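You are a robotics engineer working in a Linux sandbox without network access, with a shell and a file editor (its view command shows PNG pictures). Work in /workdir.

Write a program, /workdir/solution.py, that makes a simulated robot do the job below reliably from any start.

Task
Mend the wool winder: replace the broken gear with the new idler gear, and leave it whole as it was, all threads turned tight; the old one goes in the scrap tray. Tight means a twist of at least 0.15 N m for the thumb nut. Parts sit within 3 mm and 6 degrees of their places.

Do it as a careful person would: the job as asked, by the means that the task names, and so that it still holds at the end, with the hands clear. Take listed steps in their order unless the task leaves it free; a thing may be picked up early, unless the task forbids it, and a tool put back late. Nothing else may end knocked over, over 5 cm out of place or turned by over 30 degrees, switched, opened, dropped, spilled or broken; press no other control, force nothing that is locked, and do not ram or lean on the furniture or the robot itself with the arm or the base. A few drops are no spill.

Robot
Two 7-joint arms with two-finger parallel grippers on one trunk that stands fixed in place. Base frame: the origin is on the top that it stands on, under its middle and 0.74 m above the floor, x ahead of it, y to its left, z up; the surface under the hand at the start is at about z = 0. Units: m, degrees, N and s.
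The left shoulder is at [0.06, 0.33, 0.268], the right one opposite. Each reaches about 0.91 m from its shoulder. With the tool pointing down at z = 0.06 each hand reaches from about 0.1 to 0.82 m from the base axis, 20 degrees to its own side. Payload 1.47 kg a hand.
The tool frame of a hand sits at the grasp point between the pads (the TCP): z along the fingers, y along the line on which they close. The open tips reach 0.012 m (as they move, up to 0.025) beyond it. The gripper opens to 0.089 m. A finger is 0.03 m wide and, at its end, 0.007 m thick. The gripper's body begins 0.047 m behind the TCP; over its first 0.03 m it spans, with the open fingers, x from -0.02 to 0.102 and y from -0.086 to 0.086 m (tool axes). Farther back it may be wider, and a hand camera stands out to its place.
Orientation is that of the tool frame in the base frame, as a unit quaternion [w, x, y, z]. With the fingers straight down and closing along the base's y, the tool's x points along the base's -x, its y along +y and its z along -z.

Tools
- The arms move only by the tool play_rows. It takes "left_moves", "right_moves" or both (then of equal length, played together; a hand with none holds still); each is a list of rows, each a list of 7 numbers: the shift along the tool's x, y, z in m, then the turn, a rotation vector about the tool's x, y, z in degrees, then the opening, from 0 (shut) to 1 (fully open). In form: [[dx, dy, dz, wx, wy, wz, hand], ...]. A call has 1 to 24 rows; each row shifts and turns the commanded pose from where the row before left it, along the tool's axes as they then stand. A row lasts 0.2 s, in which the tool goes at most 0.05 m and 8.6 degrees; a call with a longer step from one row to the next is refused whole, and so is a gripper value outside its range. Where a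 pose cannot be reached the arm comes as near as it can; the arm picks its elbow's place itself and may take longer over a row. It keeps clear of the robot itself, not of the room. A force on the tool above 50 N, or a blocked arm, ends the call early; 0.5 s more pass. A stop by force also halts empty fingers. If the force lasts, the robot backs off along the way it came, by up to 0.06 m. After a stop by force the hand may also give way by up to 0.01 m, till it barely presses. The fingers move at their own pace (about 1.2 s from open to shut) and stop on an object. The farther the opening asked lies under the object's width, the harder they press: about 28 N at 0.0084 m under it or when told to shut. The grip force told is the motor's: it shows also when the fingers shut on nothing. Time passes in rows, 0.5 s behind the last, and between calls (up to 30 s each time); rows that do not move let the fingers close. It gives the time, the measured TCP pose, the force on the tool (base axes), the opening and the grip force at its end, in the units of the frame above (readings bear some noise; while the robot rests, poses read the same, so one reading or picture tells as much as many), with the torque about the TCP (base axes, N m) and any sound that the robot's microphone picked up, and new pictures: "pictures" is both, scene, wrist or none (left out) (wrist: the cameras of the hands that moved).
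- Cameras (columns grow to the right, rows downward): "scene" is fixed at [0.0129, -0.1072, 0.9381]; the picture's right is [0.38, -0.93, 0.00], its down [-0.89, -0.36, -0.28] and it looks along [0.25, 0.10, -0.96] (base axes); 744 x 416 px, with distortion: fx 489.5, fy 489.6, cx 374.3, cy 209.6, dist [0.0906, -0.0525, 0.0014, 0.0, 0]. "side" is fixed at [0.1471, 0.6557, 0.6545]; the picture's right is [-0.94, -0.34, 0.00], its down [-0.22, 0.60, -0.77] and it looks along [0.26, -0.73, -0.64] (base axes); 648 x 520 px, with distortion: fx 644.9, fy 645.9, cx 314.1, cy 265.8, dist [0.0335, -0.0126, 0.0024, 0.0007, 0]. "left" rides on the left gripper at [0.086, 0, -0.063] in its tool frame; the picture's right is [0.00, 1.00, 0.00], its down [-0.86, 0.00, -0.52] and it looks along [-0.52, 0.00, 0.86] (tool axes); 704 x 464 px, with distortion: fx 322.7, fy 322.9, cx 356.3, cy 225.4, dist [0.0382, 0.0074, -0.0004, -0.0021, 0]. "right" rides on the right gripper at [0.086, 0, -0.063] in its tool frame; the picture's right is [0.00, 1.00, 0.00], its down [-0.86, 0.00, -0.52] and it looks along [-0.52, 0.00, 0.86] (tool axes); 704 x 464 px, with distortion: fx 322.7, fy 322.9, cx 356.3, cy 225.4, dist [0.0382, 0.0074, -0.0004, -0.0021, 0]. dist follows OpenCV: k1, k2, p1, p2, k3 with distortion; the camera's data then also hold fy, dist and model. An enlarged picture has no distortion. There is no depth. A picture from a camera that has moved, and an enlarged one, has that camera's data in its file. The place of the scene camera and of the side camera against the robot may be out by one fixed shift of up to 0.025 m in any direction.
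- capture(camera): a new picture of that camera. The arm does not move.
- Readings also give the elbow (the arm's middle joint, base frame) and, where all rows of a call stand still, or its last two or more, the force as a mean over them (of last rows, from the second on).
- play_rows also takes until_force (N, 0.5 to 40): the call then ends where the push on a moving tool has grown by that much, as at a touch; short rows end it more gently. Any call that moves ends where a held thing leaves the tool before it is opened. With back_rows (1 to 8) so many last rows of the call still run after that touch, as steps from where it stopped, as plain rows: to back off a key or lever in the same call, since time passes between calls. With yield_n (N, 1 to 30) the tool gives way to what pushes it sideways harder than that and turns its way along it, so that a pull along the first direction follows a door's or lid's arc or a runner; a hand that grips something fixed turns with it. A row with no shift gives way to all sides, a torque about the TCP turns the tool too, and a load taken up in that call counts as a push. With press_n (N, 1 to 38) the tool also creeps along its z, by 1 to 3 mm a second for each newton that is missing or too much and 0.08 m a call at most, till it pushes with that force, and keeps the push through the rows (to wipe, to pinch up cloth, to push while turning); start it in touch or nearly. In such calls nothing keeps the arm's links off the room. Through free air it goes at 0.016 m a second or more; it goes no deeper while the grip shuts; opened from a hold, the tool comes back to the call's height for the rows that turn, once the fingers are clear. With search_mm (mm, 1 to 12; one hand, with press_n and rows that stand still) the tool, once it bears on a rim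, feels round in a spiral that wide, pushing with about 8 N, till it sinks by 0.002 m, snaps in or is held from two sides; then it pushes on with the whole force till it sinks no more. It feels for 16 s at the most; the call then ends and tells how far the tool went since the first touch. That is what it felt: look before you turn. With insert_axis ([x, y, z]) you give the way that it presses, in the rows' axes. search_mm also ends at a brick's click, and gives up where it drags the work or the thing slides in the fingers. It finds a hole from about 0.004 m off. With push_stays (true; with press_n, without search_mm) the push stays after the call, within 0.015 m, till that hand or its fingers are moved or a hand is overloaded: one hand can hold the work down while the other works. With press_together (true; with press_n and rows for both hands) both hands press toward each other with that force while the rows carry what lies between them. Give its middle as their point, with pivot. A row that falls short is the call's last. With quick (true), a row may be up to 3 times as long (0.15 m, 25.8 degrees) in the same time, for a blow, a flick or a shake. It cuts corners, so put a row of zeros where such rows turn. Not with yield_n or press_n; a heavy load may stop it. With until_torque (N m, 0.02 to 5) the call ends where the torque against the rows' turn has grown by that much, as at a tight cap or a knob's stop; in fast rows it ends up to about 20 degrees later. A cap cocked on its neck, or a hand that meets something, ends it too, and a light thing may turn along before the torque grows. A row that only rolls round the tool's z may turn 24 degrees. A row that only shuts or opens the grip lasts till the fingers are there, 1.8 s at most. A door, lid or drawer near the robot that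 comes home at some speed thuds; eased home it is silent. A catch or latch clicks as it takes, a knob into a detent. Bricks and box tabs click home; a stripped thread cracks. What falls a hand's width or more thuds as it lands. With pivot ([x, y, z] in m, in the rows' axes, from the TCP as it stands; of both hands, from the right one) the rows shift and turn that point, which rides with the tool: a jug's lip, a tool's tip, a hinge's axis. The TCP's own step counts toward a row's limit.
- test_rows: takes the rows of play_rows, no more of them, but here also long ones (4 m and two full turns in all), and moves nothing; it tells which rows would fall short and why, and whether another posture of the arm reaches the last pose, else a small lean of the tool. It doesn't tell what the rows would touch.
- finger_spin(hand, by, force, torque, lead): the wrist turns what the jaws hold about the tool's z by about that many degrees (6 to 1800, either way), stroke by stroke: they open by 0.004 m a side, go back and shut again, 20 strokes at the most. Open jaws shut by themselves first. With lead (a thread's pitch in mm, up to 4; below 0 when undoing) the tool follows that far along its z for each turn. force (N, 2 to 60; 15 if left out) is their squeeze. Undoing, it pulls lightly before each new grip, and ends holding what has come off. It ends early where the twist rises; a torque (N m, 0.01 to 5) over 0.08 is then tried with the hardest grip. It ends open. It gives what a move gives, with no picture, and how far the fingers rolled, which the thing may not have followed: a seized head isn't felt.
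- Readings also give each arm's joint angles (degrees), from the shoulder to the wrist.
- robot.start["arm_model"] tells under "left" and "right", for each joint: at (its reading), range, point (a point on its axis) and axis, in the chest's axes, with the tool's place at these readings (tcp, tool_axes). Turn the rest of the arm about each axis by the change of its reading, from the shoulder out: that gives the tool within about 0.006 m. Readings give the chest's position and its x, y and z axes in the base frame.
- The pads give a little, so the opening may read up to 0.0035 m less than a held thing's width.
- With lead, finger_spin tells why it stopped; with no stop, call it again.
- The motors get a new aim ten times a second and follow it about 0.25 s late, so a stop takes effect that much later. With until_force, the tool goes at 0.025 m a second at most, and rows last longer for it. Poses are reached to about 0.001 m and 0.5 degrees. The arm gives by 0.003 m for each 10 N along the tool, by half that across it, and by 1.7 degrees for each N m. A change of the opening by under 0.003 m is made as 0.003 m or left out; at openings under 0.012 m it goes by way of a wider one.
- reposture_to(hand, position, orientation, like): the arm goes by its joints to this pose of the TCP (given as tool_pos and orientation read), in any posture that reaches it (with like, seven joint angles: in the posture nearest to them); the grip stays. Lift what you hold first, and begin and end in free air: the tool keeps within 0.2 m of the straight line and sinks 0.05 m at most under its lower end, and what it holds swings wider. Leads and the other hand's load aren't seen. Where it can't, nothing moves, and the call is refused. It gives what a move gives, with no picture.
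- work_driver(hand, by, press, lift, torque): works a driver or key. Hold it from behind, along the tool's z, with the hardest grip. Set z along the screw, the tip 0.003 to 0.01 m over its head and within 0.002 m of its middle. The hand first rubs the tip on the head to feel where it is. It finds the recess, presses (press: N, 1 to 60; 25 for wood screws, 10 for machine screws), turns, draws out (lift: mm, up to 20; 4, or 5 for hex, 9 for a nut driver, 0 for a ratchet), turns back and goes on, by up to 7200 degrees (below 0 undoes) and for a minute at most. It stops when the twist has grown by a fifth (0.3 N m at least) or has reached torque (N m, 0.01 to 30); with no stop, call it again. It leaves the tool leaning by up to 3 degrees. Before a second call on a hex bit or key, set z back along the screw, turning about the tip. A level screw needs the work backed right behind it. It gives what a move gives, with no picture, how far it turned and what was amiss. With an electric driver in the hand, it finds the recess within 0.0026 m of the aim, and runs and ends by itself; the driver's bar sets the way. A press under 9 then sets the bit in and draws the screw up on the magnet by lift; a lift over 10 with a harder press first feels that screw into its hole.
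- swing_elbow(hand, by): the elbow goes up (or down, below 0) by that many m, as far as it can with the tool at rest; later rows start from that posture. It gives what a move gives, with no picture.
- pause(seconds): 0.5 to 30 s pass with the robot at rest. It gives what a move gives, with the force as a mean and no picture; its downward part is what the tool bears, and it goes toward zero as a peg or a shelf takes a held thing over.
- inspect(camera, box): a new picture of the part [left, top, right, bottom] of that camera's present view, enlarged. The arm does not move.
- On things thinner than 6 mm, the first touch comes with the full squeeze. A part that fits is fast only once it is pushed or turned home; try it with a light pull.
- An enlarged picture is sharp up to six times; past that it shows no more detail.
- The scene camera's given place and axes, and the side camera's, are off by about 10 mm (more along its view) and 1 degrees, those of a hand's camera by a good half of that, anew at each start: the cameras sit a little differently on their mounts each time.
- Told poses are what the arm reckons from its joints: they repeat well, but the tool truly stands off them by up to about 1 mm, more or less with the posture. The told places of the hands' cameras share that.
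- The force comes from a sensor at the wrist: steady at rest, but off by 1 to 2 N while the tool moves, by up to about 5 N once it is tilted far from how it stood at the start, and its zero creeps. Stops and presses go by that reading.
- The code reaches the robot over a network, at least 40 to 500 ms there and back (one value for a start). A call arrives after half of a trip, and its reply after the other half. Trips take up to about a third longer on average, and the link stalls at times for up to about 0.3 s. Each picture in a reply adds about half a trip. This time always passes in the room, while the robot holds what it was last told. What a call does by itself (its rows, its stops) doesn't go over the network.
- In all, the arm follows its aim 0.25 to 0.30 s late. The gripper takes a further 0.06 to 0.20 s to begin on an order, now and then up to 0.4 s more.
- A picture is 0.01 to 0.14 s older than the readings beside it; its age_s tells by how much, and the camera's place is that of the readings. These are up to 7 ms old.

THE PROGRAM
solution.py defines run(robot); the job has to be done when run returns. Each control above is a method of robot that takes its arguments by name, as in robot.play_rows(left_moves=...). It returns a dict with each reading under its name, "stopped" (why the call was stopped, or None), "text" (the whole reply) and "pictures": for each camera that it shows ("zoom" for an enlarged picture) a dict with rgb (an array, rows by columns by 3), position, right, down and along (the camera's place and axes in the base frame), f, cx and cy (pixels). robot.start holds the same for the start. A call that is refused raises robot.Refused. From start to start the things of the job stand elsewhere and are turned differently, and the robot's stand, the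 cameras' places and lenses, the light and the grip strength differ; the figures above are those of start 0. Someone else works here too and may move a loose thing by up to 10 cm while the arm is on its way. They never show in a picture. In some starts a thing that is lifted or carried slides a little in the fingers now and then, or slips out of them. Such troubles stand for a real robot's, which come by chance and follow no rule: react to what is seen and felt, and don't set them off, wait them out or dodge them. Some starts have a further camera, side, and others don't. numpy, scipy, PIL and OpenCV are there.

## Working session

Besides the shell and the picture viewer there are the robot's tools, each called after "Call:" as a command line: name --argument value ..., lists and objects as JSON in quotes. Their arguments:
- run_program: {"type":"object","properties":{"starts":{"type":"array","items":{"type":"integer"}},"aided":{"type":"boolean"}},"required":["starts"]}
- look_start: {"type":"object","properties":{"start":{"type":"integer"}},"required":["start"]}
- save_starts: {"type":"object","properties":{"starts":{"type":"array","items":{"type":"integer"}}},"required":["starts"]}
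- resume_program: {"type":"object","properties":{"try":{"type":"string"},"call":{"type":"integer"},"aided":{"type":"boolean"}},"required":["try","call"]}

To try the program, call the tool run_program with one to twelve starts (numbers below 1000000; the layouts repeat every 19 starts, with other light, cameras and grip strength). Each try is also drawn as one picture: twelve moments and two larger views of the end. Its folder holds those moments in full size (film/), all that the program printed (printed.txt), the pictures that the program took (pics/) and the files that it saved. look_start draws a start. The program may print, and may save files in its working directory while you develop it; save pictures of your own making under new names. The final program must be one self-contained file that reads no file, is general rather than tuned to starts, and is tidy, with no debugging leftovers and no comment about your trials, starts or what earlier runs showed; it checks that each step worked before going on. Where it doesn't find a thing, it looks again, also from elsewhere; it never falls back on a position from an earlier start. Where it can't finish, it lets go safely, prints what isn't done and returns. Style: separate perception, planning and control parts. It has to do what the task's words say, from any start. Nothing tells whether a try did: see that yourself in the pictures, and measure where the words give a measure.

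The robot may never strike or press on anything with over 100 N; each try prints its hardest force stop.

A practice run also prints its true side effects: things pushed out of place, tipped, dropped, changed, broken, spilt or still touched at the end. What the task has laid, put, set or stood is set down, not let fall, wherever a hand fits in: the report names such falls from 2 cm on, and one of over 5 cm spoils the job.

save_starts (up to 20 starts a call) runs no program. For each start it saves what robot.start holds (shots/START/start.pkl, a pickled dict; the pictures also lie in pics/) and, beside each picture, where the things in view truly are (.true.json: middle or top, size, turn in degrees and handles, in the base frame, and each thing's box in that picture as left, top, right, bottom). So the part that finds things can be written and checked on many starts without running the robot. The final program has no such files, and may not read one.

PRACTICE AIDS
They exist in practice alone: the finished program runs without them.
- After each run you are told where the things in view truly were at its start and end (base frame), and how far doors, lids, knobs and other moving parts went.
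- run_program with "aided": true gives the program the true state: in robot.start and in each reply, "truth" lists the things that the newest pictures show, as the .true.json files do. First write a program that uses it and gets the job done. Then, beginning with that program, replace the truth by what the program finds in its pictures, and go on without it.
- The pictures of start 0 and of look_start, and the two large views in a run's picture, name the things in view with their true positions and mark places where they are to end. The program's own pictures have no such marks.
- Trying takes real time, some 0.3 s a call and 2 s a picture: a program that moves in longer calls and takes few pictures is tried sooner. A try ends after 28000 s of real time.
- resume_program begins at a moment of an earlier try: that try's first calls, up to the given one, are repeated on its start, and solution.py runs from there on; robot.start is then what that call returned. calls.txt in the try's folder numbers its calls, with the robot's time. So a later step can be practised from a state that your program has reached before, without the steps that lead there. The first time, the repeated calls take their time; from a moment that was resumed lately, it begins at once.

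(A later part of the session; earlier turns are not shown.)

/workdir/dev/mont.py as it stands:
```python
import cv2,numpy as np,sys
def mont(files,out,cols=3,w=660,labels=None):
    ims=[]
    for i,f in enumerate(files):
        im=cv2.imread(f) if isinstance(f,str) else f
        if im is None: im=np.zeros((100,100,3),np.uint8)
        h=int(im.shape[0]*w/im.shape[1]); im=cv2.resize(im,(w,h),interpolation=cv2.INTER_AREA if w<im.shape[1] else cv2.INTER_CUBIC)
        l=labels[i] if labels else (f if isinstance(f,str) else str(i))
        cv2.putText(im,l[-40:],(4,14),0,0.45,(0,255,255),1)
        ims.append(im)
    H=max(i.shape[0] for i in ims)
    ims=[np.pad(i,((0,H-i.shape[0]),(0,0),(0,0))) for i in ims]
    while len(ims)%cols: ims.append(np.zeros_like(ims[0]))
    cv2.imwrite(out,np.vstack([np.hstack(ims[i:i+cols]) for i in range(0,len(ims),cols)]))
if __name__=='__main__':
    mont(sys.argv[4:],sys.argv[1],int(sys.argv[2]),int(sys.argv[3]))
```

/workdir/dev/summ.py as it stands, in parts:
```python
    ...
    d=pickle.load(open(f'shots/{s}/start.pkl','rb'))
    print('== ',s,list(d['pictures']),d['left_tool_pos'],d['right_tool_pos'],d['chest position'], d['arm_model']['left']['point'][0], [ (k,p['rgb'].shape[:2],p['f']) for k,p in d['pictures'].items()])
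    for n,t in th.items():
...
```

View /workdir/runs/002_start0/pics/001_zoom.png

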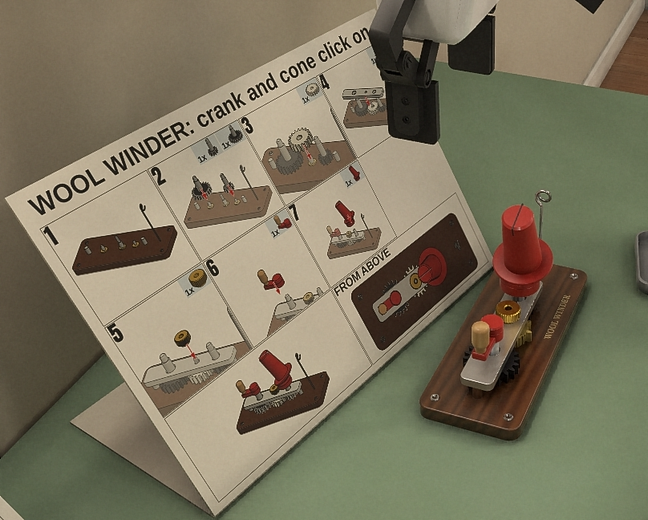

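```bash
cd /workdir; python3 - <<'E'
import cv2,sys
sys.path.insert(0,'dev')
from mont import mont
d='runs/002_start0/pics/'
ims=[cv2.rotate(cv2.imread(d+f),cv2.ROTATE_180) for f in ['004_left.png','007_left.png','010_left.png','011_zoom.png']]
mont(ims,'dev/m.png',2,900)
E
```

```text
(no output)
```

View /workdir/dev/m.png

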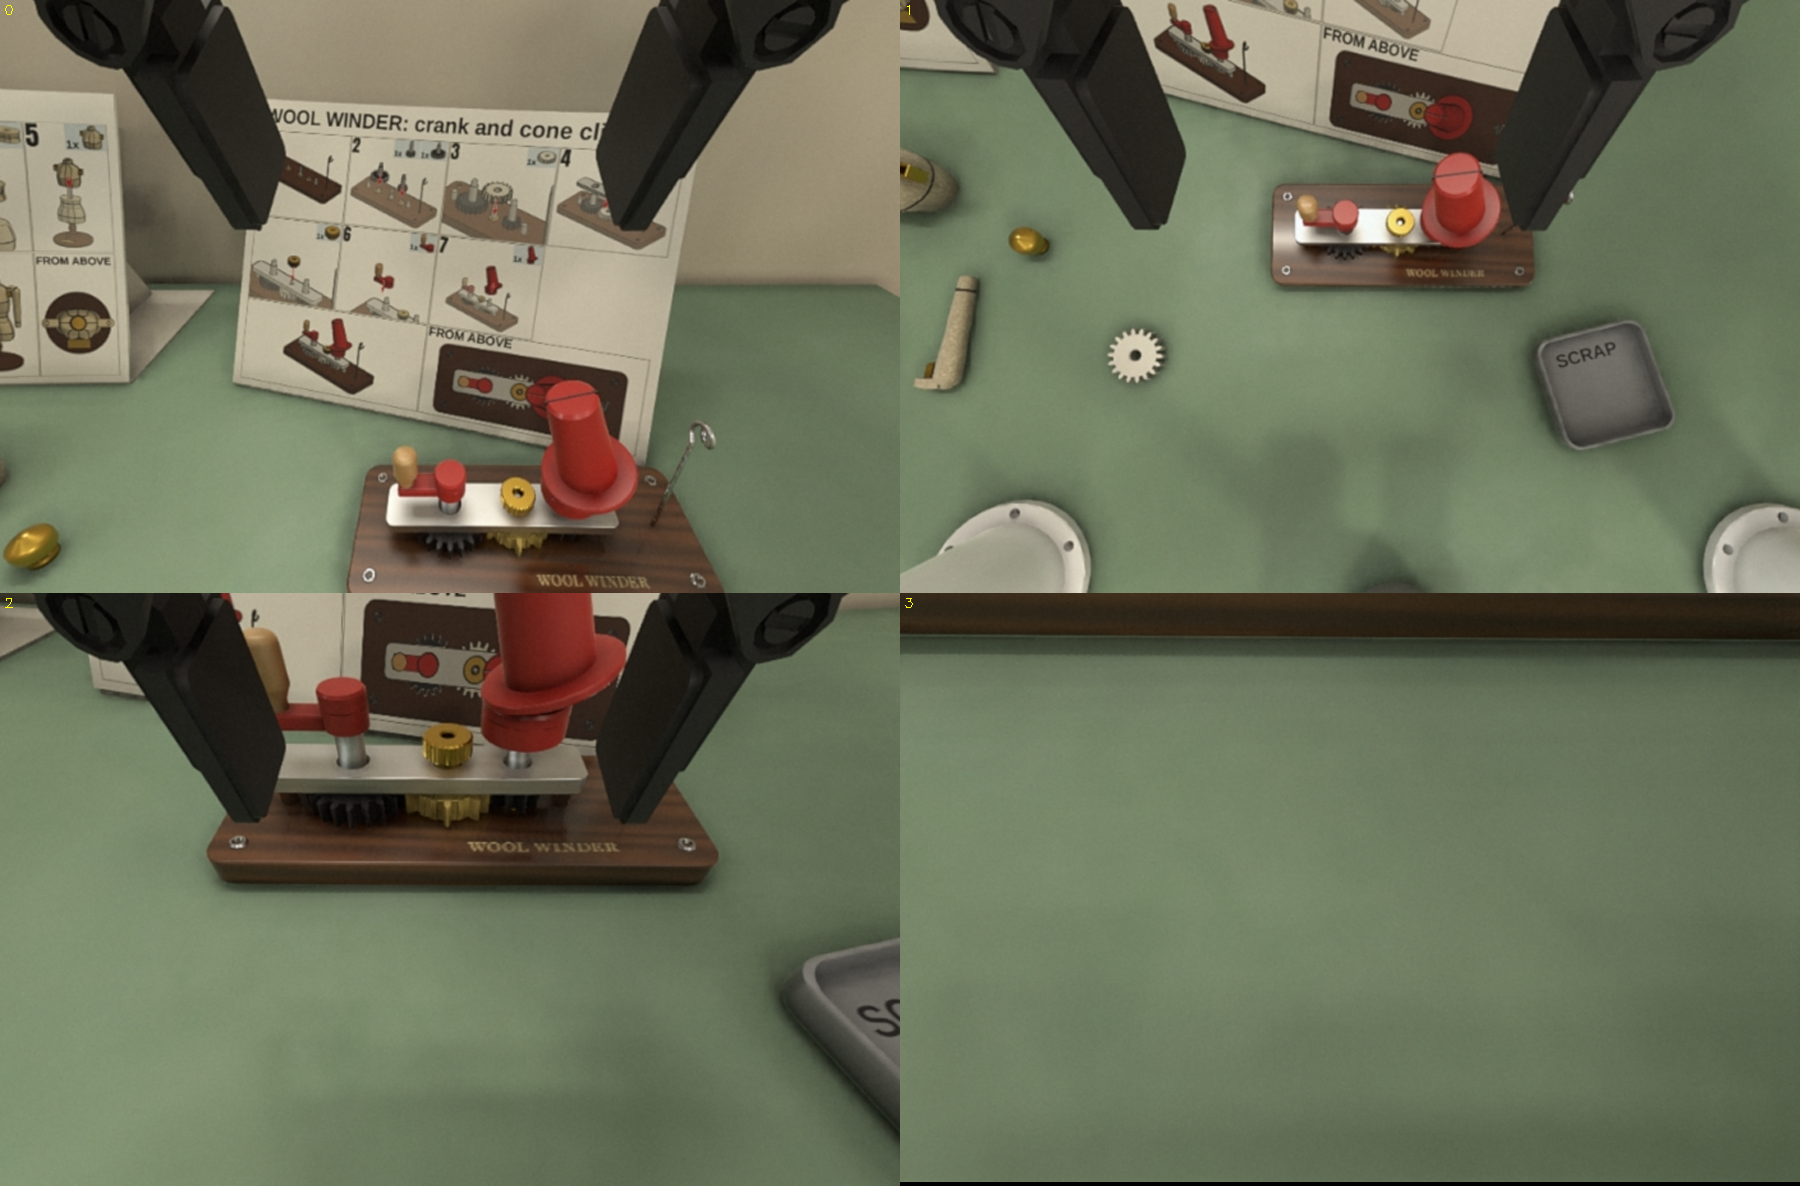

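View /workdir/runs/002_start0/pics/012_zoom.png

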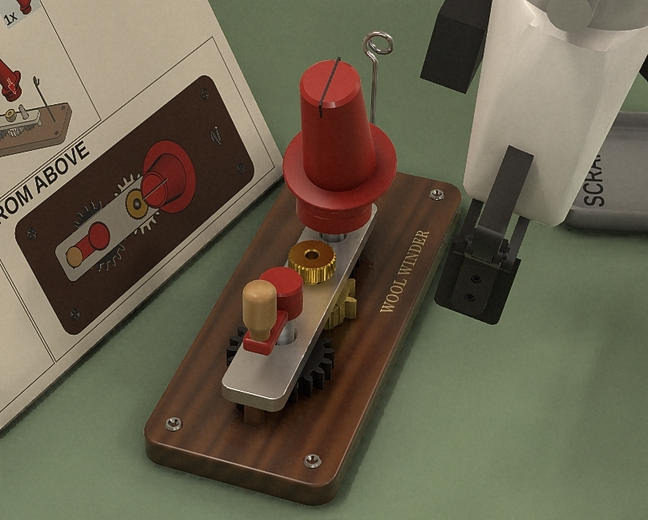

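```bash
cd /workdir; cat > dev/lib0.py <<'E'
import numpy as np, cv2, pickle, os
from scipy.spatial.transform import Rotation as Rot
np.set_printoptions(suppress=True,precision=4,linewidth=160)
def pose(r,h):
    q=r[h+'_orientation']
    return np.array(r[h+'_tool_pos'],float), Rot.from_quat([q[1],q[2],q[3],q[0]]).as_matrix()
def down(yaw=0,pitch=0):
    R0=np.diag([-1.,1,-1])
    return Rot.from_euler('z',yaw,degrees=True).as_matrix()@R0@Rot.from_euler('y',pitch,degrees=True).as_matrix()
def proj(pic,P):
    P=np.atleast_2d(P)-pic['position']
    x=P@pic['right'];y=P@pic['down'];z=P@pic['along']
    x=x/z;y=y/z
    if 'dist' in pic:
        k1,k2,p1,p2,k3=pic['dist']; r2=x*x+y*y; k=1+k1*r2+k2*r2*r2+k3*r2**3
        x,y=x*k+2*p1*x*y+p2*(r2+2*x*x), y*k+p1*(r2+2*y*y)+2*p2*x*y
    return np.c_[pic['cx']+pic['f']*x,pic['cy']+pic.get('fy',pic['f'])*y]
class B:
    def __init__(s,robot): s.robot=robot; s.last=robot.start; s.g={'left':1,'right':1}
    def rep(s,h,tag=''):
        r=s.last
        p,R=pose(r,h)
        e=Rot.from_matrix(R@np.diag([-1.,1,-1])).as_euler('xyz',degrees=True)
        print(f"{r['t']:.1f}",tag,h[0],p,np.round(e,1),'F',r[h+'_ft_force'],'T',r[h+'_torque'],'w',r[h+'_grip_width'],r[h+'_finger_force'],'STOP '+str(r['stopped']) if r['stopped'] else '', [l for l in r['text'].split('\n') if not l.startswith(('t:','left_','right_','chest','left joints','right joints'))])
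    def move(s,h,p=None,R=None,g=None,step=0.04,tag='',**kw):
        p0,R0=pose(s.last,h)
        if p is None: p=p0
        p=np.array(p,float)
        if R is None: R=R0
        if g is not None: s.g[h]=g
        g=s.g[h]
        rv=Rot.from_matrix(R0.T@R).as_rotvec()
        n=int(max(1,np.ceil(np.linalg.norm(p-p0)/step),np.ceil(np.degrees(np.linalg.norm(rv))/8)))
        rows=[];Rk=R0
        for k in range(n):
            rows.append(list(map(float,[*(Rk.T@(p-p0)/n),*np.degrees(rv/n),g])))
            Rk=Rk@Rot.from_rotvec(rv/n).as_matrix()
        for i in range(0,n,24):
            s.last=s.robot.play_rows(**{h+'_moves':rows[i:i+24]},**kw)
            if s.last['stopped']: break
        s.rep(h,tag+' ->'+str(p))
        return s.last
    def rel(s,h,d,**kw):
        return s.move(h,pose(s.last,h)[0]+np.array(d),**kw)
    def grip(s,h,w):
        s.g[h]=float(np.clip(w/0.0888,0,1))
        s.last=s.robot.play_rows(**{h+'_moves':[[0,0,0,0,0,0,s.g[h]]]})
        s.rep(h,'grip %.4f'%w); return s.last
    def zoom(s,cam,P,half):
        if cam in('left','right'):
            p,R=pose(s.last,cam)
            pic=dict(position=p+R@[0.086,0,-0.063],right=R@[0,1,0],down=R@[-0.857,0,-0.516],along=R@[-0.516,0,0.857],f=322.7,cx=356.3,cy=225.4); W,H=704,464
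        else:
            pic=s.side if cam=='side' else s.scene; H,W=pic['rgb'].shape[:2]
        u,v=proj(pic,P)[0]; d=(np.array(P)-pic['position'])@pic['along']; h=max(half*pic['f']/d,H/12)
        box=[int(max(0,u-h*W/H)),int(max(0,v-h)),int(min(W,u+h*W/H)),int(min(H,v+h))]
        try: return s.robot.inspect(camera=cam,box=box)['pictures']['zoom']
        except s.robot.Refused as e: print('refused',e,box)
E
cat > solution.py <<'E'
import sys; sys.path.insert(0,'/workdir/dev')
from lib0 import *
def run(robot):
    b=B(robot)
    b.move('right',[0.25,-0.35,0.35],down(),1)
    b.move('left',[0.40,0.08,0.28],down(-14,-25),1)
    robot.capture(camera='left')
    for box in ([350,230,530,350],[200,230,380,350],[350,140,530,260],[200,140,380,260],[200,40,380,160]):
        robot.inspect(camera='left',box=box)
    c=np.array([0.365,-0.003,0.06])
    b.move('left',[0.27,0.0,0.2],down(0,-25),1)
    b.move('left',[0.24,0.0,0.06],down(0,-45),1)
    b.zoom('left',[0.365,0.045,0.06],0.05)
    b.zoom('left',[0.365,-0.04,0.09],0.08)
    b.move('left',[0.27,0.0,0.2],down(0,0),1)
    b.move('left',[0.42,0.0,0.22],down(0,25),1)
    b.zoom('left',[0.365,0.0,0.04],0.08)
E
```

```text
(no output)
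```

Call:
run_program --starts '[0]'

```text
start 0: the program ran to its end; ended at 16 s after 15 calls; force stops 0; side effects: none; picture: runs/003_start0/film.png
truly, at the start (base frame, m): drive gear middle [0.365, 0.045, 0.043], turned -90.0 degrees; spindle gear middle [0.365, -0.039, 0.042], turned -90.0 degrees; idler gear middle [0.249, 0.238, 0.006], turned 18.0 degrees; bridge plate middle [0.365, 0.009, 0.036], turned -90.0 degrees; thumb nut middle [0.365, -0.003, 0.048], turned -90.0 degrees; crank middle [0.365, 0.059, 0.077], turned -90.0 degrees; winding cone middle [0.365, -0.043, 0.104], turned -90.0 degrees; broken gear middle [0.365, -0.003, 0.024], turned -90.0 degrees; dish top [0.225, -0.19, 0.004], turned -75.0 degrees; wool winder leaflet middle [0.567, 0.053, 0.133], turned -104.0 degrees; finial middle [0.355, 0.34, 0.015], turned -180.0 degrees; scrap tray middle [0.225, -0.19, 0.009], turned -75.0 degrees; padded arm middle [0.272, 0.404, 0.007], turned -93.0 degrees; bust section middle [0.408, 0.45, 0.04], turned -100.0 degrees
truly, at the end (base frame, m): drive gear middle [0.365, 0.045, 0.043], turned -90.0 degrees; spindle gear middle [0.365, -0.039, 0.042], turned -90.0 degrees; idler gear middle [0.249, 0.238, 0.006], turned 18.0 degrees; bridge plate middle [0.365, 0.009, 0.036], turned -90.0 degrees; thumb nut middle [0.365, -0.003, 0.048], turned -90.0 degrees; crank middle [0.365, 0.059, 0.077], turned -90.0 degrees; winding cone middle [0.365, -0.043, 0.104], turned -90.0 degrees; broken gear middle [0.365, -0.003, 0.024], turned -90.0 degrees; dish top [0.225, -0.19, 0.004], turned -75.0 degrees; wool winder leaflet middle [0.567, 0.053, 0.133], turned -104.0 degrees; scrap tray middle [0.225, -0.19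, 0.009], turned -75.0 degrees; finial middle [0.355, 0.34, 0.015], turned -180.0 degrees
2.2  ->[ 0.25 -0.35  0.35] r [ 0.2491 -0.3497  0.3496] [ 0.1 -0.1  0.2] F [0.0, 0.1, 0.2] T [-0.01, 0.0, 0.0] w 0.0888 0.0  []
3.8  ->[0.4  0.08 0.28] l [0.4004 0.0798 0.2808] [  0.2 -24.9 -14.2] F [0.0, -0.3, 0.0] T [0.02, 0.0, 0.02] w 0.0888 0.0  []
8.9  ->[0.27 0.   0.2 ] l [ 0.2696 -0.0006  0.1984] [  0.1 -25.4   0.2] F [-0.6, -0.2, 0.5] T [0.02, -0.05, 0.02] w 0.0888 0.0  []
10.6  ->[0.24 0.   0.06] l [ 0.2399 -0.0002  0.0615] [ -0.4 -44.7   0.3] F [-0.9, -0.6, 0.8] T [0.08, 0.0, 0.08] w 0.0888 0.0  []
13.8  ->[0.27 0.   0.2 ] l [0.2693 0.0004 0.1989] [-0.1 -0.2 -0.1] F [-0.2, 0.2, -0.8] T [-0.02, -0.04, 0.01] w 0.0888 0.0  []
15.5  ->[0.42 0.   0.22] l [ 0.4208 -0.0007  0.2205] [-0.1 25.2 -0.4] F [-0.2, 0.0, 0.1] T [0.0, -0.03, -0.01] w 0.0888 0.1  []
```

```bash
cd /workdir; python3 - <<'E'
import cv2,sys,glob
sys.path.insert(0,'dev')
from mont import mont
fs=sorted(glob.glob('runs/003_start0/pics/*zoom.png'))
ims=[cv2.rotate(cv2.imread(f),cv2.ROTATE_180) for f in fs]
mont(ims,'dev/m.png',3,660,fs)
E
```

```text
(no output)
```

View /workdir/dev/m.png

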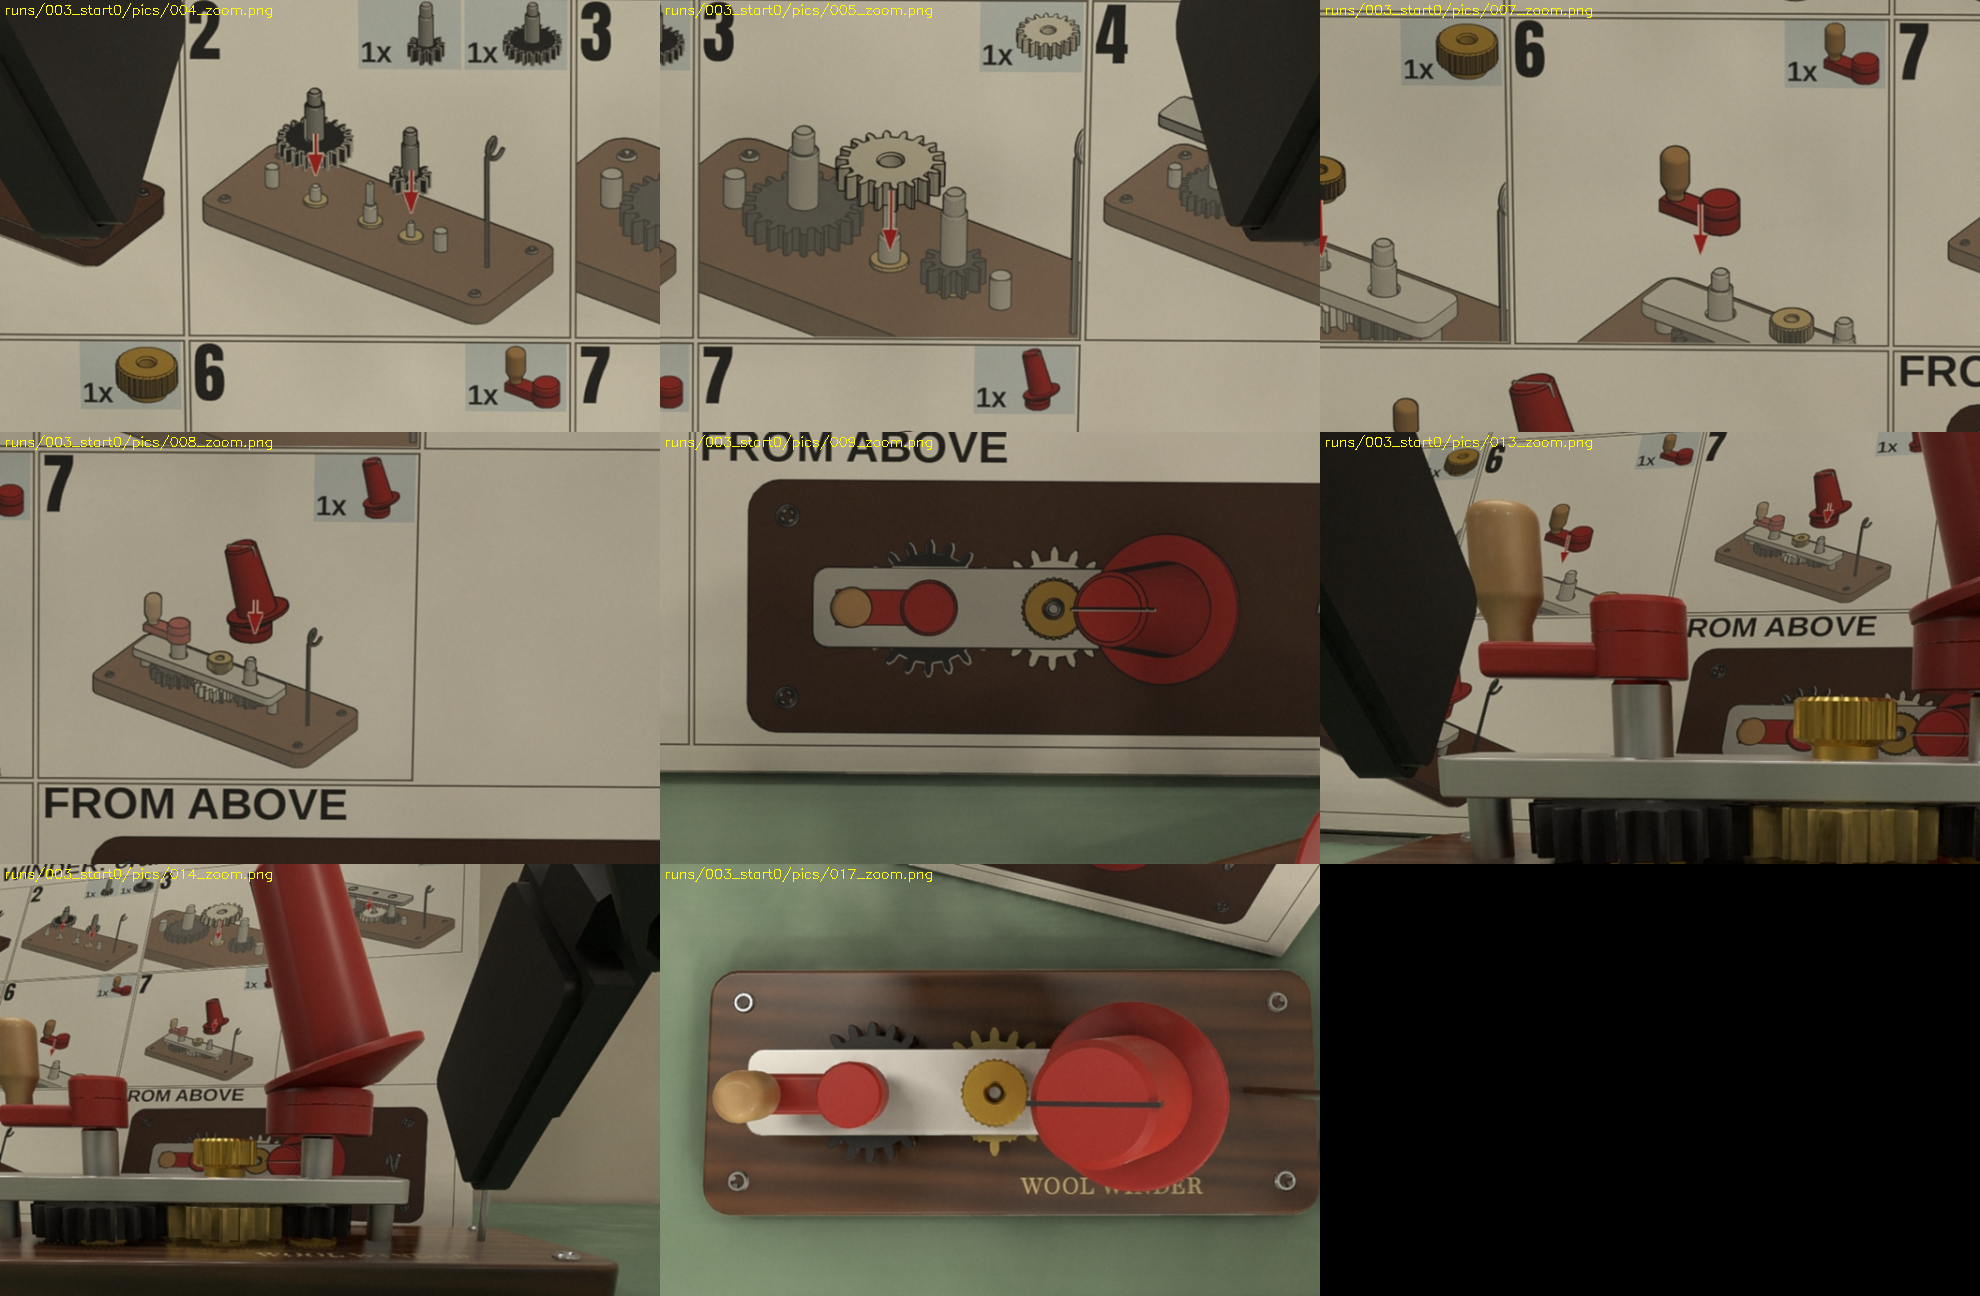

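```bash
cd /workdir; cat > solution.py <<'E'
import sys; sys.path.insert(0,'/workdir/dev')
from lib0 import *
def run(robot):
    b=B(robot); b.side=robot.start['pictures']['side']; b.scene=robot.start['pictures']['scene']
    print(robot.start['truth'] if 'truth' in robot.start else '')
    b.move('right',[0.25,-0.35,0.35],down(),1)
    b.move('left',[0.2,0.08,0.2],down(-90),1)
    print(b.last['text'])
    b.move('left',[0.2,0.08,0.04],down(-90),1)
    for w in (0.0888,0.07,0.05,0.032,0.022,0.0):
        b.grip('left',w)
        b.rel('left',[0,0,-0.035],until_force=4,step=0.002)
        b.last=robot.pause(seconds=0.5); b.rep('left')
        b.move('left',[0.2,0.08,0.04],down(-90))
    b.move('left',[0.2,0.08,0.1],down(0),g=1)
    b.move('left',[0.2,0.08,0.1],down(-90),g=1)
    b.move('right',[0.25,-0.15,0.2],down(90,-45),1)
    b.move('right',[0.2,-0.15,0.15],down(90,-59),1)
    robot.capture(camera='right')
    b.grip('left',0.05)
    robot.capture(camera='right')
    b.grip('left',0.022)
    robot.capture(camera='right')
    b.move('left',[0.2,0.08,0.1],down(0))
    robot.capture(camera='right')
E
```

```text
(no output)
```

Call:
run_program --starts '[0]' --aided true

```text
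start 0: the program ran to its end; ended at 70 s after 38 calls; force stops 0; side effects: none; picture: runs/004_start0/film.png
truly, at the start (base frame, m): drive gear middle [0.365, 0.045, 0.043], turned -90.0 degrees; spindle gear middle [0.365, -0.039, 0.042], turned -90.0 degrees; idler gear middle [0.249, 0.238, 0.006], turned 18.0 degrees; bridge plate middle [0.365, 0.009, 0.036], turned -90.0 degrees; thumb nut middle [0.365, -0.003, 0.048], turned -90.0 degrees; crank middle [0.365, 0.059, 0.077], turned -90.0 degrees; winding cone middle [0.365, -0.043, 0.104], turned -90.0 degrees; broken gear middle [0.365, -0.003, 0.024], turned -90.0 degrees; dish top [0.225, -0.19, 0.004], turned -75.0 degrees; wool winder leaflet middle [0.567, 0.053, 0.133], turned -104.0 degrees; finial middle [0.355, 0.34, 0.015], turned -180.0 degrees; scrap tray middle [0.225, -0.19, 0.009], turned -75.0 degrees; padded arm middle [0.272, 0.404, 0.007], turned -93.0 degrees; bust section middle [0.408, 0.45, 0.04], turned -100.0 degrees
truly, at the end (base frame, m): drive gear middle [0.365, 0.045, 0.043], turned -90.0 degrees; spindle gear middle [0.365, -0.039, 0.042], turned -90.0 degrees; idler gear middle [0.249, 0.238, 0.006], turned 18.0 degrees; bridge plate middle [0.365, 0.009, 0.036], turned -90.0 degrees; thumb nut middle [0.365, -0.003, 0.048], turned -90.0 degrees; crank middle [0.365, 0.059, 0.077], turned -90.0 degrees; winding cone middle [0.365, -0.043, 0.104], turned -90.0 degrees; broken gear middle [0.365, -0.003, 0.024], turned -90.0 degrees; dish top [0.225, -0.19, 0.004], turned -75.0 degrees; scrap tray middle [0.225, -0.19, 0.009], turned -75.0 degrees; finial middle [0.355, 0.34, 0.015], turned -180.0 degrees; padded arm middle [0.272,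 0.404, 0.007], turned -93.0 degrees; wool winder leaflet middle [0.567, 0.053, 0.133], turned -104.0 degrees; padded arm middle [0.273, 0.484, 0.007], turned -86.0 degrees; bust section middle [0.408, 0.45, 0.04], turned -100.0 degrees
s was asked; the commanded pose now lies on the row's line, as far along as the tool got ["stopped in row 10 (left hand): the force on the tool changed by as much as was asked; the commanded pose now lies on the row's line, as far along as the tool got"]
41.9  l [0.1999 0.0795 0.0249] [ -0.    0.2 -90.3] F [-0.2, 0.4, 0.1] T [-0.02, -0.03, 0.0] w 0.022 0.1  []
43.0  ->[0.2  0.08 0.04] l [0.1994 0.0805 0.0404] [  0.    0.  -89.8] F [-0.2, -0.1, -0.3] T [0.0, -0.03, 0.0] w 0.022 0.0  []
44.5 grip 0.0000 l [0.1995 0.0805 0.0402] [  0.1   0.1 -89.8] F [-0.2, 0.1, -0.3] T [-0.01, -0.03, 0.0] w 0.0 23.3  []
47.5  ->[0.1995 0.0805 0.0052] l [0.1997 0.0803 0.0242] [  0.1   0.1 -89.8] F [-0.1, 0.0, 0.4] T [0.0, -0.01, 0.01] w 0.0 22.8 STOP stopped in row 11 (left hand): the force on the tool changed by as much as was asked; the commanded pose now lies on the row's line, as far along as the tool got ["stopped in row 11 (left hand): the force on the tool changed by as much as was asked; the commanded pose now lies on the row's line, as far along as the tool got"]
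48.9  l [0.1997 0.0803 0.0242] [  0.1   0.1 -89.8] F [-0.1, -0.1, 0.4] T [-0.01, -0.01, 0.01] w 0.0 21.9  []
50.0  ->[0.2  0.08 0.04] l [0.2    0.0794 0.0399] [  0.    0.  -89.8] F [-0.3, 0.2, -0.4] T [-0.03, -0.05, 0.0] w 0.0 22.8  []
53.5  ->[0.2  0.08 0.1 ] l [0.2001 0.08   0.0998] [-0.2  0.   0.1] F [0.0, 0.1, -0.7] T [0.0, 0.01, -0.01] w 0.0888 0.1  []
56.9  ->[0.2  0.08 0.1 ] l [0.2    0.0801 0.0995] [ -0.1   0.2 -90.3] F [-0.6, 0.5, -0.2] T [-0.06, -0.08, 0.01] w 0.0888 0.0  []
59.8  ->[ 0.25 -0.15  0.2 ] r [ 0.2504 -0.2023  0.2416] [  8.9 -33.4  61.3] F [0.1, -0.2, -0.2] T [0.03, 0.01, 0.01] w 0.0888 0.1  ['right hand out of reach, approached as far as the arm can: row 10 (row 10: joint 2, 7 at its end (1 is at the shoulder); short by 0.009 m and 4.0 degrees)']
60.9  ->[ 0.2  -0.15  0.15] r [ 0.2498 -0.201   0.2405] [  8.9 -33.3  61.4] F [0.1, -0.2, -0.2] T [0.04, 0.01, 0.02] w 0.0888 0.0  ['right hand out of reach, approached as far as the arm can: row 1 (row 1: joint 2, 7 at its end (1 is at the shoulder); short by 0.022 m and 7.0 degrees)']
63.4 grip 0.0500 l [0.2    0.0799 0.0996] [ -0.1   0.2 -90.3] F [-0.2, 0.4, 0.1] T [-0.06, -0.04, 0.01] w 0.05 0.1  []
65.3 grip 0.0220 l [0.2    0.0799 0.0996] [ -0.1   0.2 -90.3] F [-0.2, 0.3, 0.1] T [-0.05, -0.04, 0.01] w 0.022 0.1  []
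69.1  ->[0.2  0.08 0.1 ] l [0.2001 0.0796 0.0999] [ 0.1 -0.1  0.1] F [-0.1, 0.0, -0.2] T [0.01, -0.02, 0.0] w 0.022 0.1  []
```

```bash
cd /workdir; d=$(ls -d runs/* | tail -1); cut -c1-400 $d/printed.txt; python3 dev/mont.py dev/m.png 2 800 $(ls $d/pics/*right.png | tail -4)
```

```text
[{'name': 'drive gear', 'centre': [0.365, 0.045, 0.043], 'size': [0.054, 0.054, 0.05], 'yaw': -90.0, 'tilt': 0, 'foot_top_z': [0.018, 0.068]}, {'name': 'spindle gear', 'centre': [0.365, -0.039, 0.042], 'size': [0.03, 0.028, 0.048], 'yaw': -90.0, 'tilt': 0, 'foot_top_z': [0.018, 0.066]}, {'name': 'idler gear', 'centre': [0.249, 0.238, 0.006], 'size': [0.049, 0.05, 0.012], 'yaw': 18.0, 'tilt': 0, 'f
2.2  ->[ 0.25 -0.35  0.35] r [ 0.2491 -0.3497  0.3496] [ 0.1 -0.1  0.2] F [0.0, 0.1, 0.2] T [-0.01, 0.0, 0.0] w 0.0888 0.0  []
5.4  ->[0.2  0.08 0.2 ] l [0.2002 0.0792 0.1998] [  0.   -0.2 -90. ] F [-0.2, -0.1, -0.1] T [0.01, -0.03, 0.0] w 0.0888 0.0  []
t: 5.4
left_tool_pos: [0.2002, 0.0792, 0.1998]
left_orientation: [0.001, 0.707, 0.707, -0.001]
left_ft_force: [-0.2, -0.1, -0.1]
left_torque: [0.01, -0.03, 0.0]
left_grip_width: 0.0888
left_finger_force: 0.0
left_joint angles: [116.0, -53.4, -46.3, 150.8, -36.9, 75.4, -175.4]
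left_elbow: [0.1879, 0.5049, 0.4721]
right_tool_pos: [0.2494, -0.3494, 0.3499]
right_orientation: [0.0, -0.002, 1.0, 0.0]
right_ft_force: [0.0, 0.1, 0.1]
right_torque: [-0.02, 0.0, 0.0]
right_grip_width: 0.0888
right_finger_force: 0.1
right_joint angles: [49.7, -66.9, -23.2, 136.7, -22.3, 107.1, -147.0]
right_elbow: [-0.0861, -0.5341, 0.4269]
left joints allow a turn about the tool's z of: [30.0, -360.0]
chest position: [-0.0, -0.0001, 0.2681]
chest axes: [[1.0, -0.0001, 0.0], [0.0001, 1.0, 0.0], [0.0, 0.0, 1.0]]
7.2  ->[0.2  0.08 0.04] l [0.2005 0.0814 0.0404] [ -0.2   0.3 -89.8] F [-0.3, 0.1, -0.2] T [0.0, -0.05, 0.01] w 0.0888 0.1  []
8.2 grip 0.0888 l [0.2006 0.0813 0.0406] [  0.    0.2 -89.8] F [-0.2, -0.1, -0.2] T [0.02, -0.02, 0.0] w 0.0888 0.0  []
12.5  ->[0.2006 0.0813 0.0056] l [0.2003 0.0813 0.0122] [  0.    0.2 -89.9] F [0.1, 0.3, 0.9] T [0.0, 0.03, -0.01] w 0.0888 0.1 STOP stopped in row 17 (left hand): the force on the tool changed by as much as was asked; the commanded pose now lies on the row's line, as far along as the tool got ["stopped in row 17 (left hand): the force on the tool changed by as much as was asked; the commanded pos
13.8  l [0.2003 0.0813 0.0123] [ -0.1   0.1 -89.8] F [0.0, 0.0, 0.7] T [0.01, 0.02, 0.0] w 0.0888 0.1  []
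14.9  ->[0.2  0.08 0.04] l [0.2009 0.0799 0.0394] [  0.1  -0.1 -89.8] F [-0.4, -0.4, -0.5] T [0.05, -0.06, 0.0] w 0.0888 0.0  []
16.4 grip 0.0700 l [0.2009 0.08   0.0392] [ -0.    0.2 -90.3] F [-0.5, -0.5, -0.6] T [0.08, -0.08, 0.0] w 0.07 0.0  []
19.9  ->[0.2009 0.08   0.0042] l [0.2006 0.0802 0.0182] [ -0.    0.2 -90.4] F [-0.2, 0.2, 0.9] T [0.0, -0.03, 0.0] w 0.07 0.2 STOP stopped in row 13 (left hand): the force on the tool changed by as much as was asked; the commanded pose now lies on the row's line, as far along as the tool got ["stopped in row 13 (left hand): the force on the tool changed by as much as was asked; the commanded pose 
21.3  l [0.2005 0.0802 0.0183] [ -0.    0.2 -90.3] F [0.0, 0.0, 0.8] T [0.01, -0.04, 0.01] w 0.07 0.0  []
22.4  ->[0.2  0.08 0.04] l [0.2002 0.0802 0.0404] [  0.    0.  -89.8] F [-0.1, -0.2, -0.4] T [0.02, -0.03, 0.0] w 0.07 0.0  []
23.9 grip 0.0500 l [0.2003 0.0803 0.0402] [  0.    0.2 -89.8] F [-0.2, -0.1, -0.4] T [0.02, -0.04, 0.0] w 0.05 0.1  []
26.9  ->[0.2003 0.0803 0.0052] l [0.2001 0.0796 0.0228] [  0.    0.2 -89.8] F [0.0, 0.1, 0.3] T [-0.01, 0.0, 0.01] w 0.05 0.2 STOP stopped in row 11 (left hand): the force on the tool changed by as much as was asked; the commanded pose now lies on the row's line, as far along as the tool got ["stopped in row 11 (left hand): the force on the tool changed by as much as was asked; the commanded pose 
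28.3  l [0.2001 0.0796 0.0228] [  0.    0.2 -89.8] F [0.0, 0.0, 0.1] T [0.01, -0.01, 0.01] w 0.05 0.0  []
29.3  ->[0.2  0.08 0.04] l [0.1993 0.0807 0.0398] [  0.2  -0.4 -89.9] F [-0.4, 0.2, -0.3] T [-0.03, -0.05, 0.0] w 0.05 0.0  []
30.8 grip 0.0320 l [0.1996 0.0806 0.0397] [  0.2  -0.4 -89.8] F [-0.4, 0.1, -0.3] T [-0.02, -0.06, 0.0] w 0.0321 0.0  []
33.8  ->[0.1996 0.0806 0.0047] l [0.2003 0.0804 0.0248] [  0.1  -0.2 -89.8] F [0.0, 0.0, 0.2] T [0.0, -0.04, 0.0] w 0.0321 0.1 STOP stopped in row 10 (left hand): the force on the tool changed by as much as was asked; the commanded pose now lies on the row's line, as far along as the tool got ["stopped in row 10 (left hand): the force on the tool changed by as much as was asked; the commanded pose
35.1  l [0.2001 0.0804 0.0248] [  0.2  -0.4 -89.8] F [0.1, 0.1, 0.4] T [-0.01, -0.04, -0.01] w 0.0321 0.2  []
36.2  ->[0.2  0.08 0.04] l [0.1999 0.0796 0.0397] [  0.    0.  -89.8] F [0.1, -0.1, -0.5] T [0.01, 0.02, 0.0] w 0.0321 0.1  []
37.5 grip 0.0220 l [0.1999 0.0796 0.0395] [ -0.    0.2 -90.3] F [0.1, -0.2, -0.3] T [0.03, 0.02, 0.0] w 0.022 0.0  []
40.5  ->[0.1999 0.0796 0.0045] l [0.1999 0.0795 0.0249] [ -0.    0.2 -90.3] F [-0.2, 0.4, 0.4] T [-0.03, -0.02, 0.0] w 0.022 0.2 STOP stopped in row 10 (left hand): the force on the tool changed by as much as was asked; the commanded pose now lies on the row's line, as far along as the tool got ["stopped in row 10 (left hand): the force on the tool changed by as much as was asked; the commanded po
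41.9  l [0.1999 0.0795 0.0249] [ -0.    0.2 -90.3] F [-0.2, 0.4, 0.1] T [-0.02, -0.03, 0.0] w 0.022 0.1  []
43.0  ->[0.2  0.08 0.04] l [0.1994 0.0805 0.0404] [  0.    0.  -89.8] F [-0.2, -0.1, -0.3] T [0.0, -0.03, 0.0] w 0.022 0.0  []
44.5 grip 0.0000 l [0.1995 0.0805 0.0402] [  0.1   0.1 -89.8] F [-0.2, 0.1, -0.3] T [-0.01, -0.03, 0.0] w 0.0 23.3  []
47.5  ->[0.1995 0.0805 0.0052] l [0.1997 0.0803 0.0242] [  0.1   0.1 -89.8] F [-0.1, 0.0, 0.4] T [0.0, -0.01, 0.01] w 0.0 22.8 STOP stopped in row 11 (left hand): the force on the tool changed by as much as was asked; the commanded pose now lies on the row's line, as far along as the tool got ["stopped in row 11 (left hand): the force on the tool changed by as much as was asked; the commanded pose
48.9  l [0.1997 0.0803 0.0242] [  0.1   0.1 -89.8] F [-0.1, -0.1, 0.4] T [-0.01, -0.01, 0.01] w 0.0 21.9  []
50.0  ->[0.2  0.08 0.04] l [0.2    0.0794 0.0399] [  0.    0.  -89.8] F [-0.3, 0.2, -0.4] T [-0.03, -0.05, 0.0] w 0.0 22.8  []
53.5  ->[0.2  0.08 0.1 ] l [0.2001 0.08   0.0998] [-0.2  0.   0.1] F [0.0, 0.1, -0.7] T [0.0, 0.01, -0.01] w 0.0888 0.1  []
56.9  ->[0.2  0.08 0.1 ] l [0.2    0.0801 0.0995] [ -0.1   0.2 -90.3] F [-0.6, 0.5, -0.2] T [-0.06, -0.08, 0.01] w 0.0888 0.0  []
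59.8  ->[ 0.25 -0.15  0.2 ] r [ 0.2504 -0.2023  0.2416] [  8.9 -33.4  61.3] F [0.1, -0.2, -0.2] T [0.03, 0.01, 0.01] w 0.0888 0.1  ['right hand out of reach, approached as far as the arm can: row 10 (row 10: joint 2, 7 at its end (1 is at the shoulder); short by 0.009 m and 4.0 degrees)']
60.9  ->[ 0.2  -0.15  0.15] r [ 0.2498 -0.201   0.2405] [  8.9 -33.3  61.4] F [0.1, -0.2, -0.2] T [0.04, 0.01, 0.02] w 0.0888 0.0  ['right hand out of reach, approached as far as the arm can: row 1 (row 1: joint 2, 7 at its end (1 is at the shoulder); short by 0.022 m and 7.0 degrees)']
63.4 grip 0.0500 l [0.2    0.0799 0.0996] [ -0.1   0.2 -90.3] F [-0.2, 0.4, 0.1] T [-0.06, -0.04, 0.01] w 0.05 0.1  []
65.3 grip 0.0220 l [0.2    0.0799 0.0996] [ -0.1   0.2 -90.3] F [-0.2, 0.3, 0.1] T [-0.05, -0.04, 0.01] w 0.022 0.1  []
69.1  ->[0.2  0.08 0.1 ] l [0.2001 0.0796 0.0999] [ 0.1 -0.1  0.1] F [-0.1, 0.0, -0.2] T [0.01, -0.02, 0.0] w 0.022 0.1  []
```

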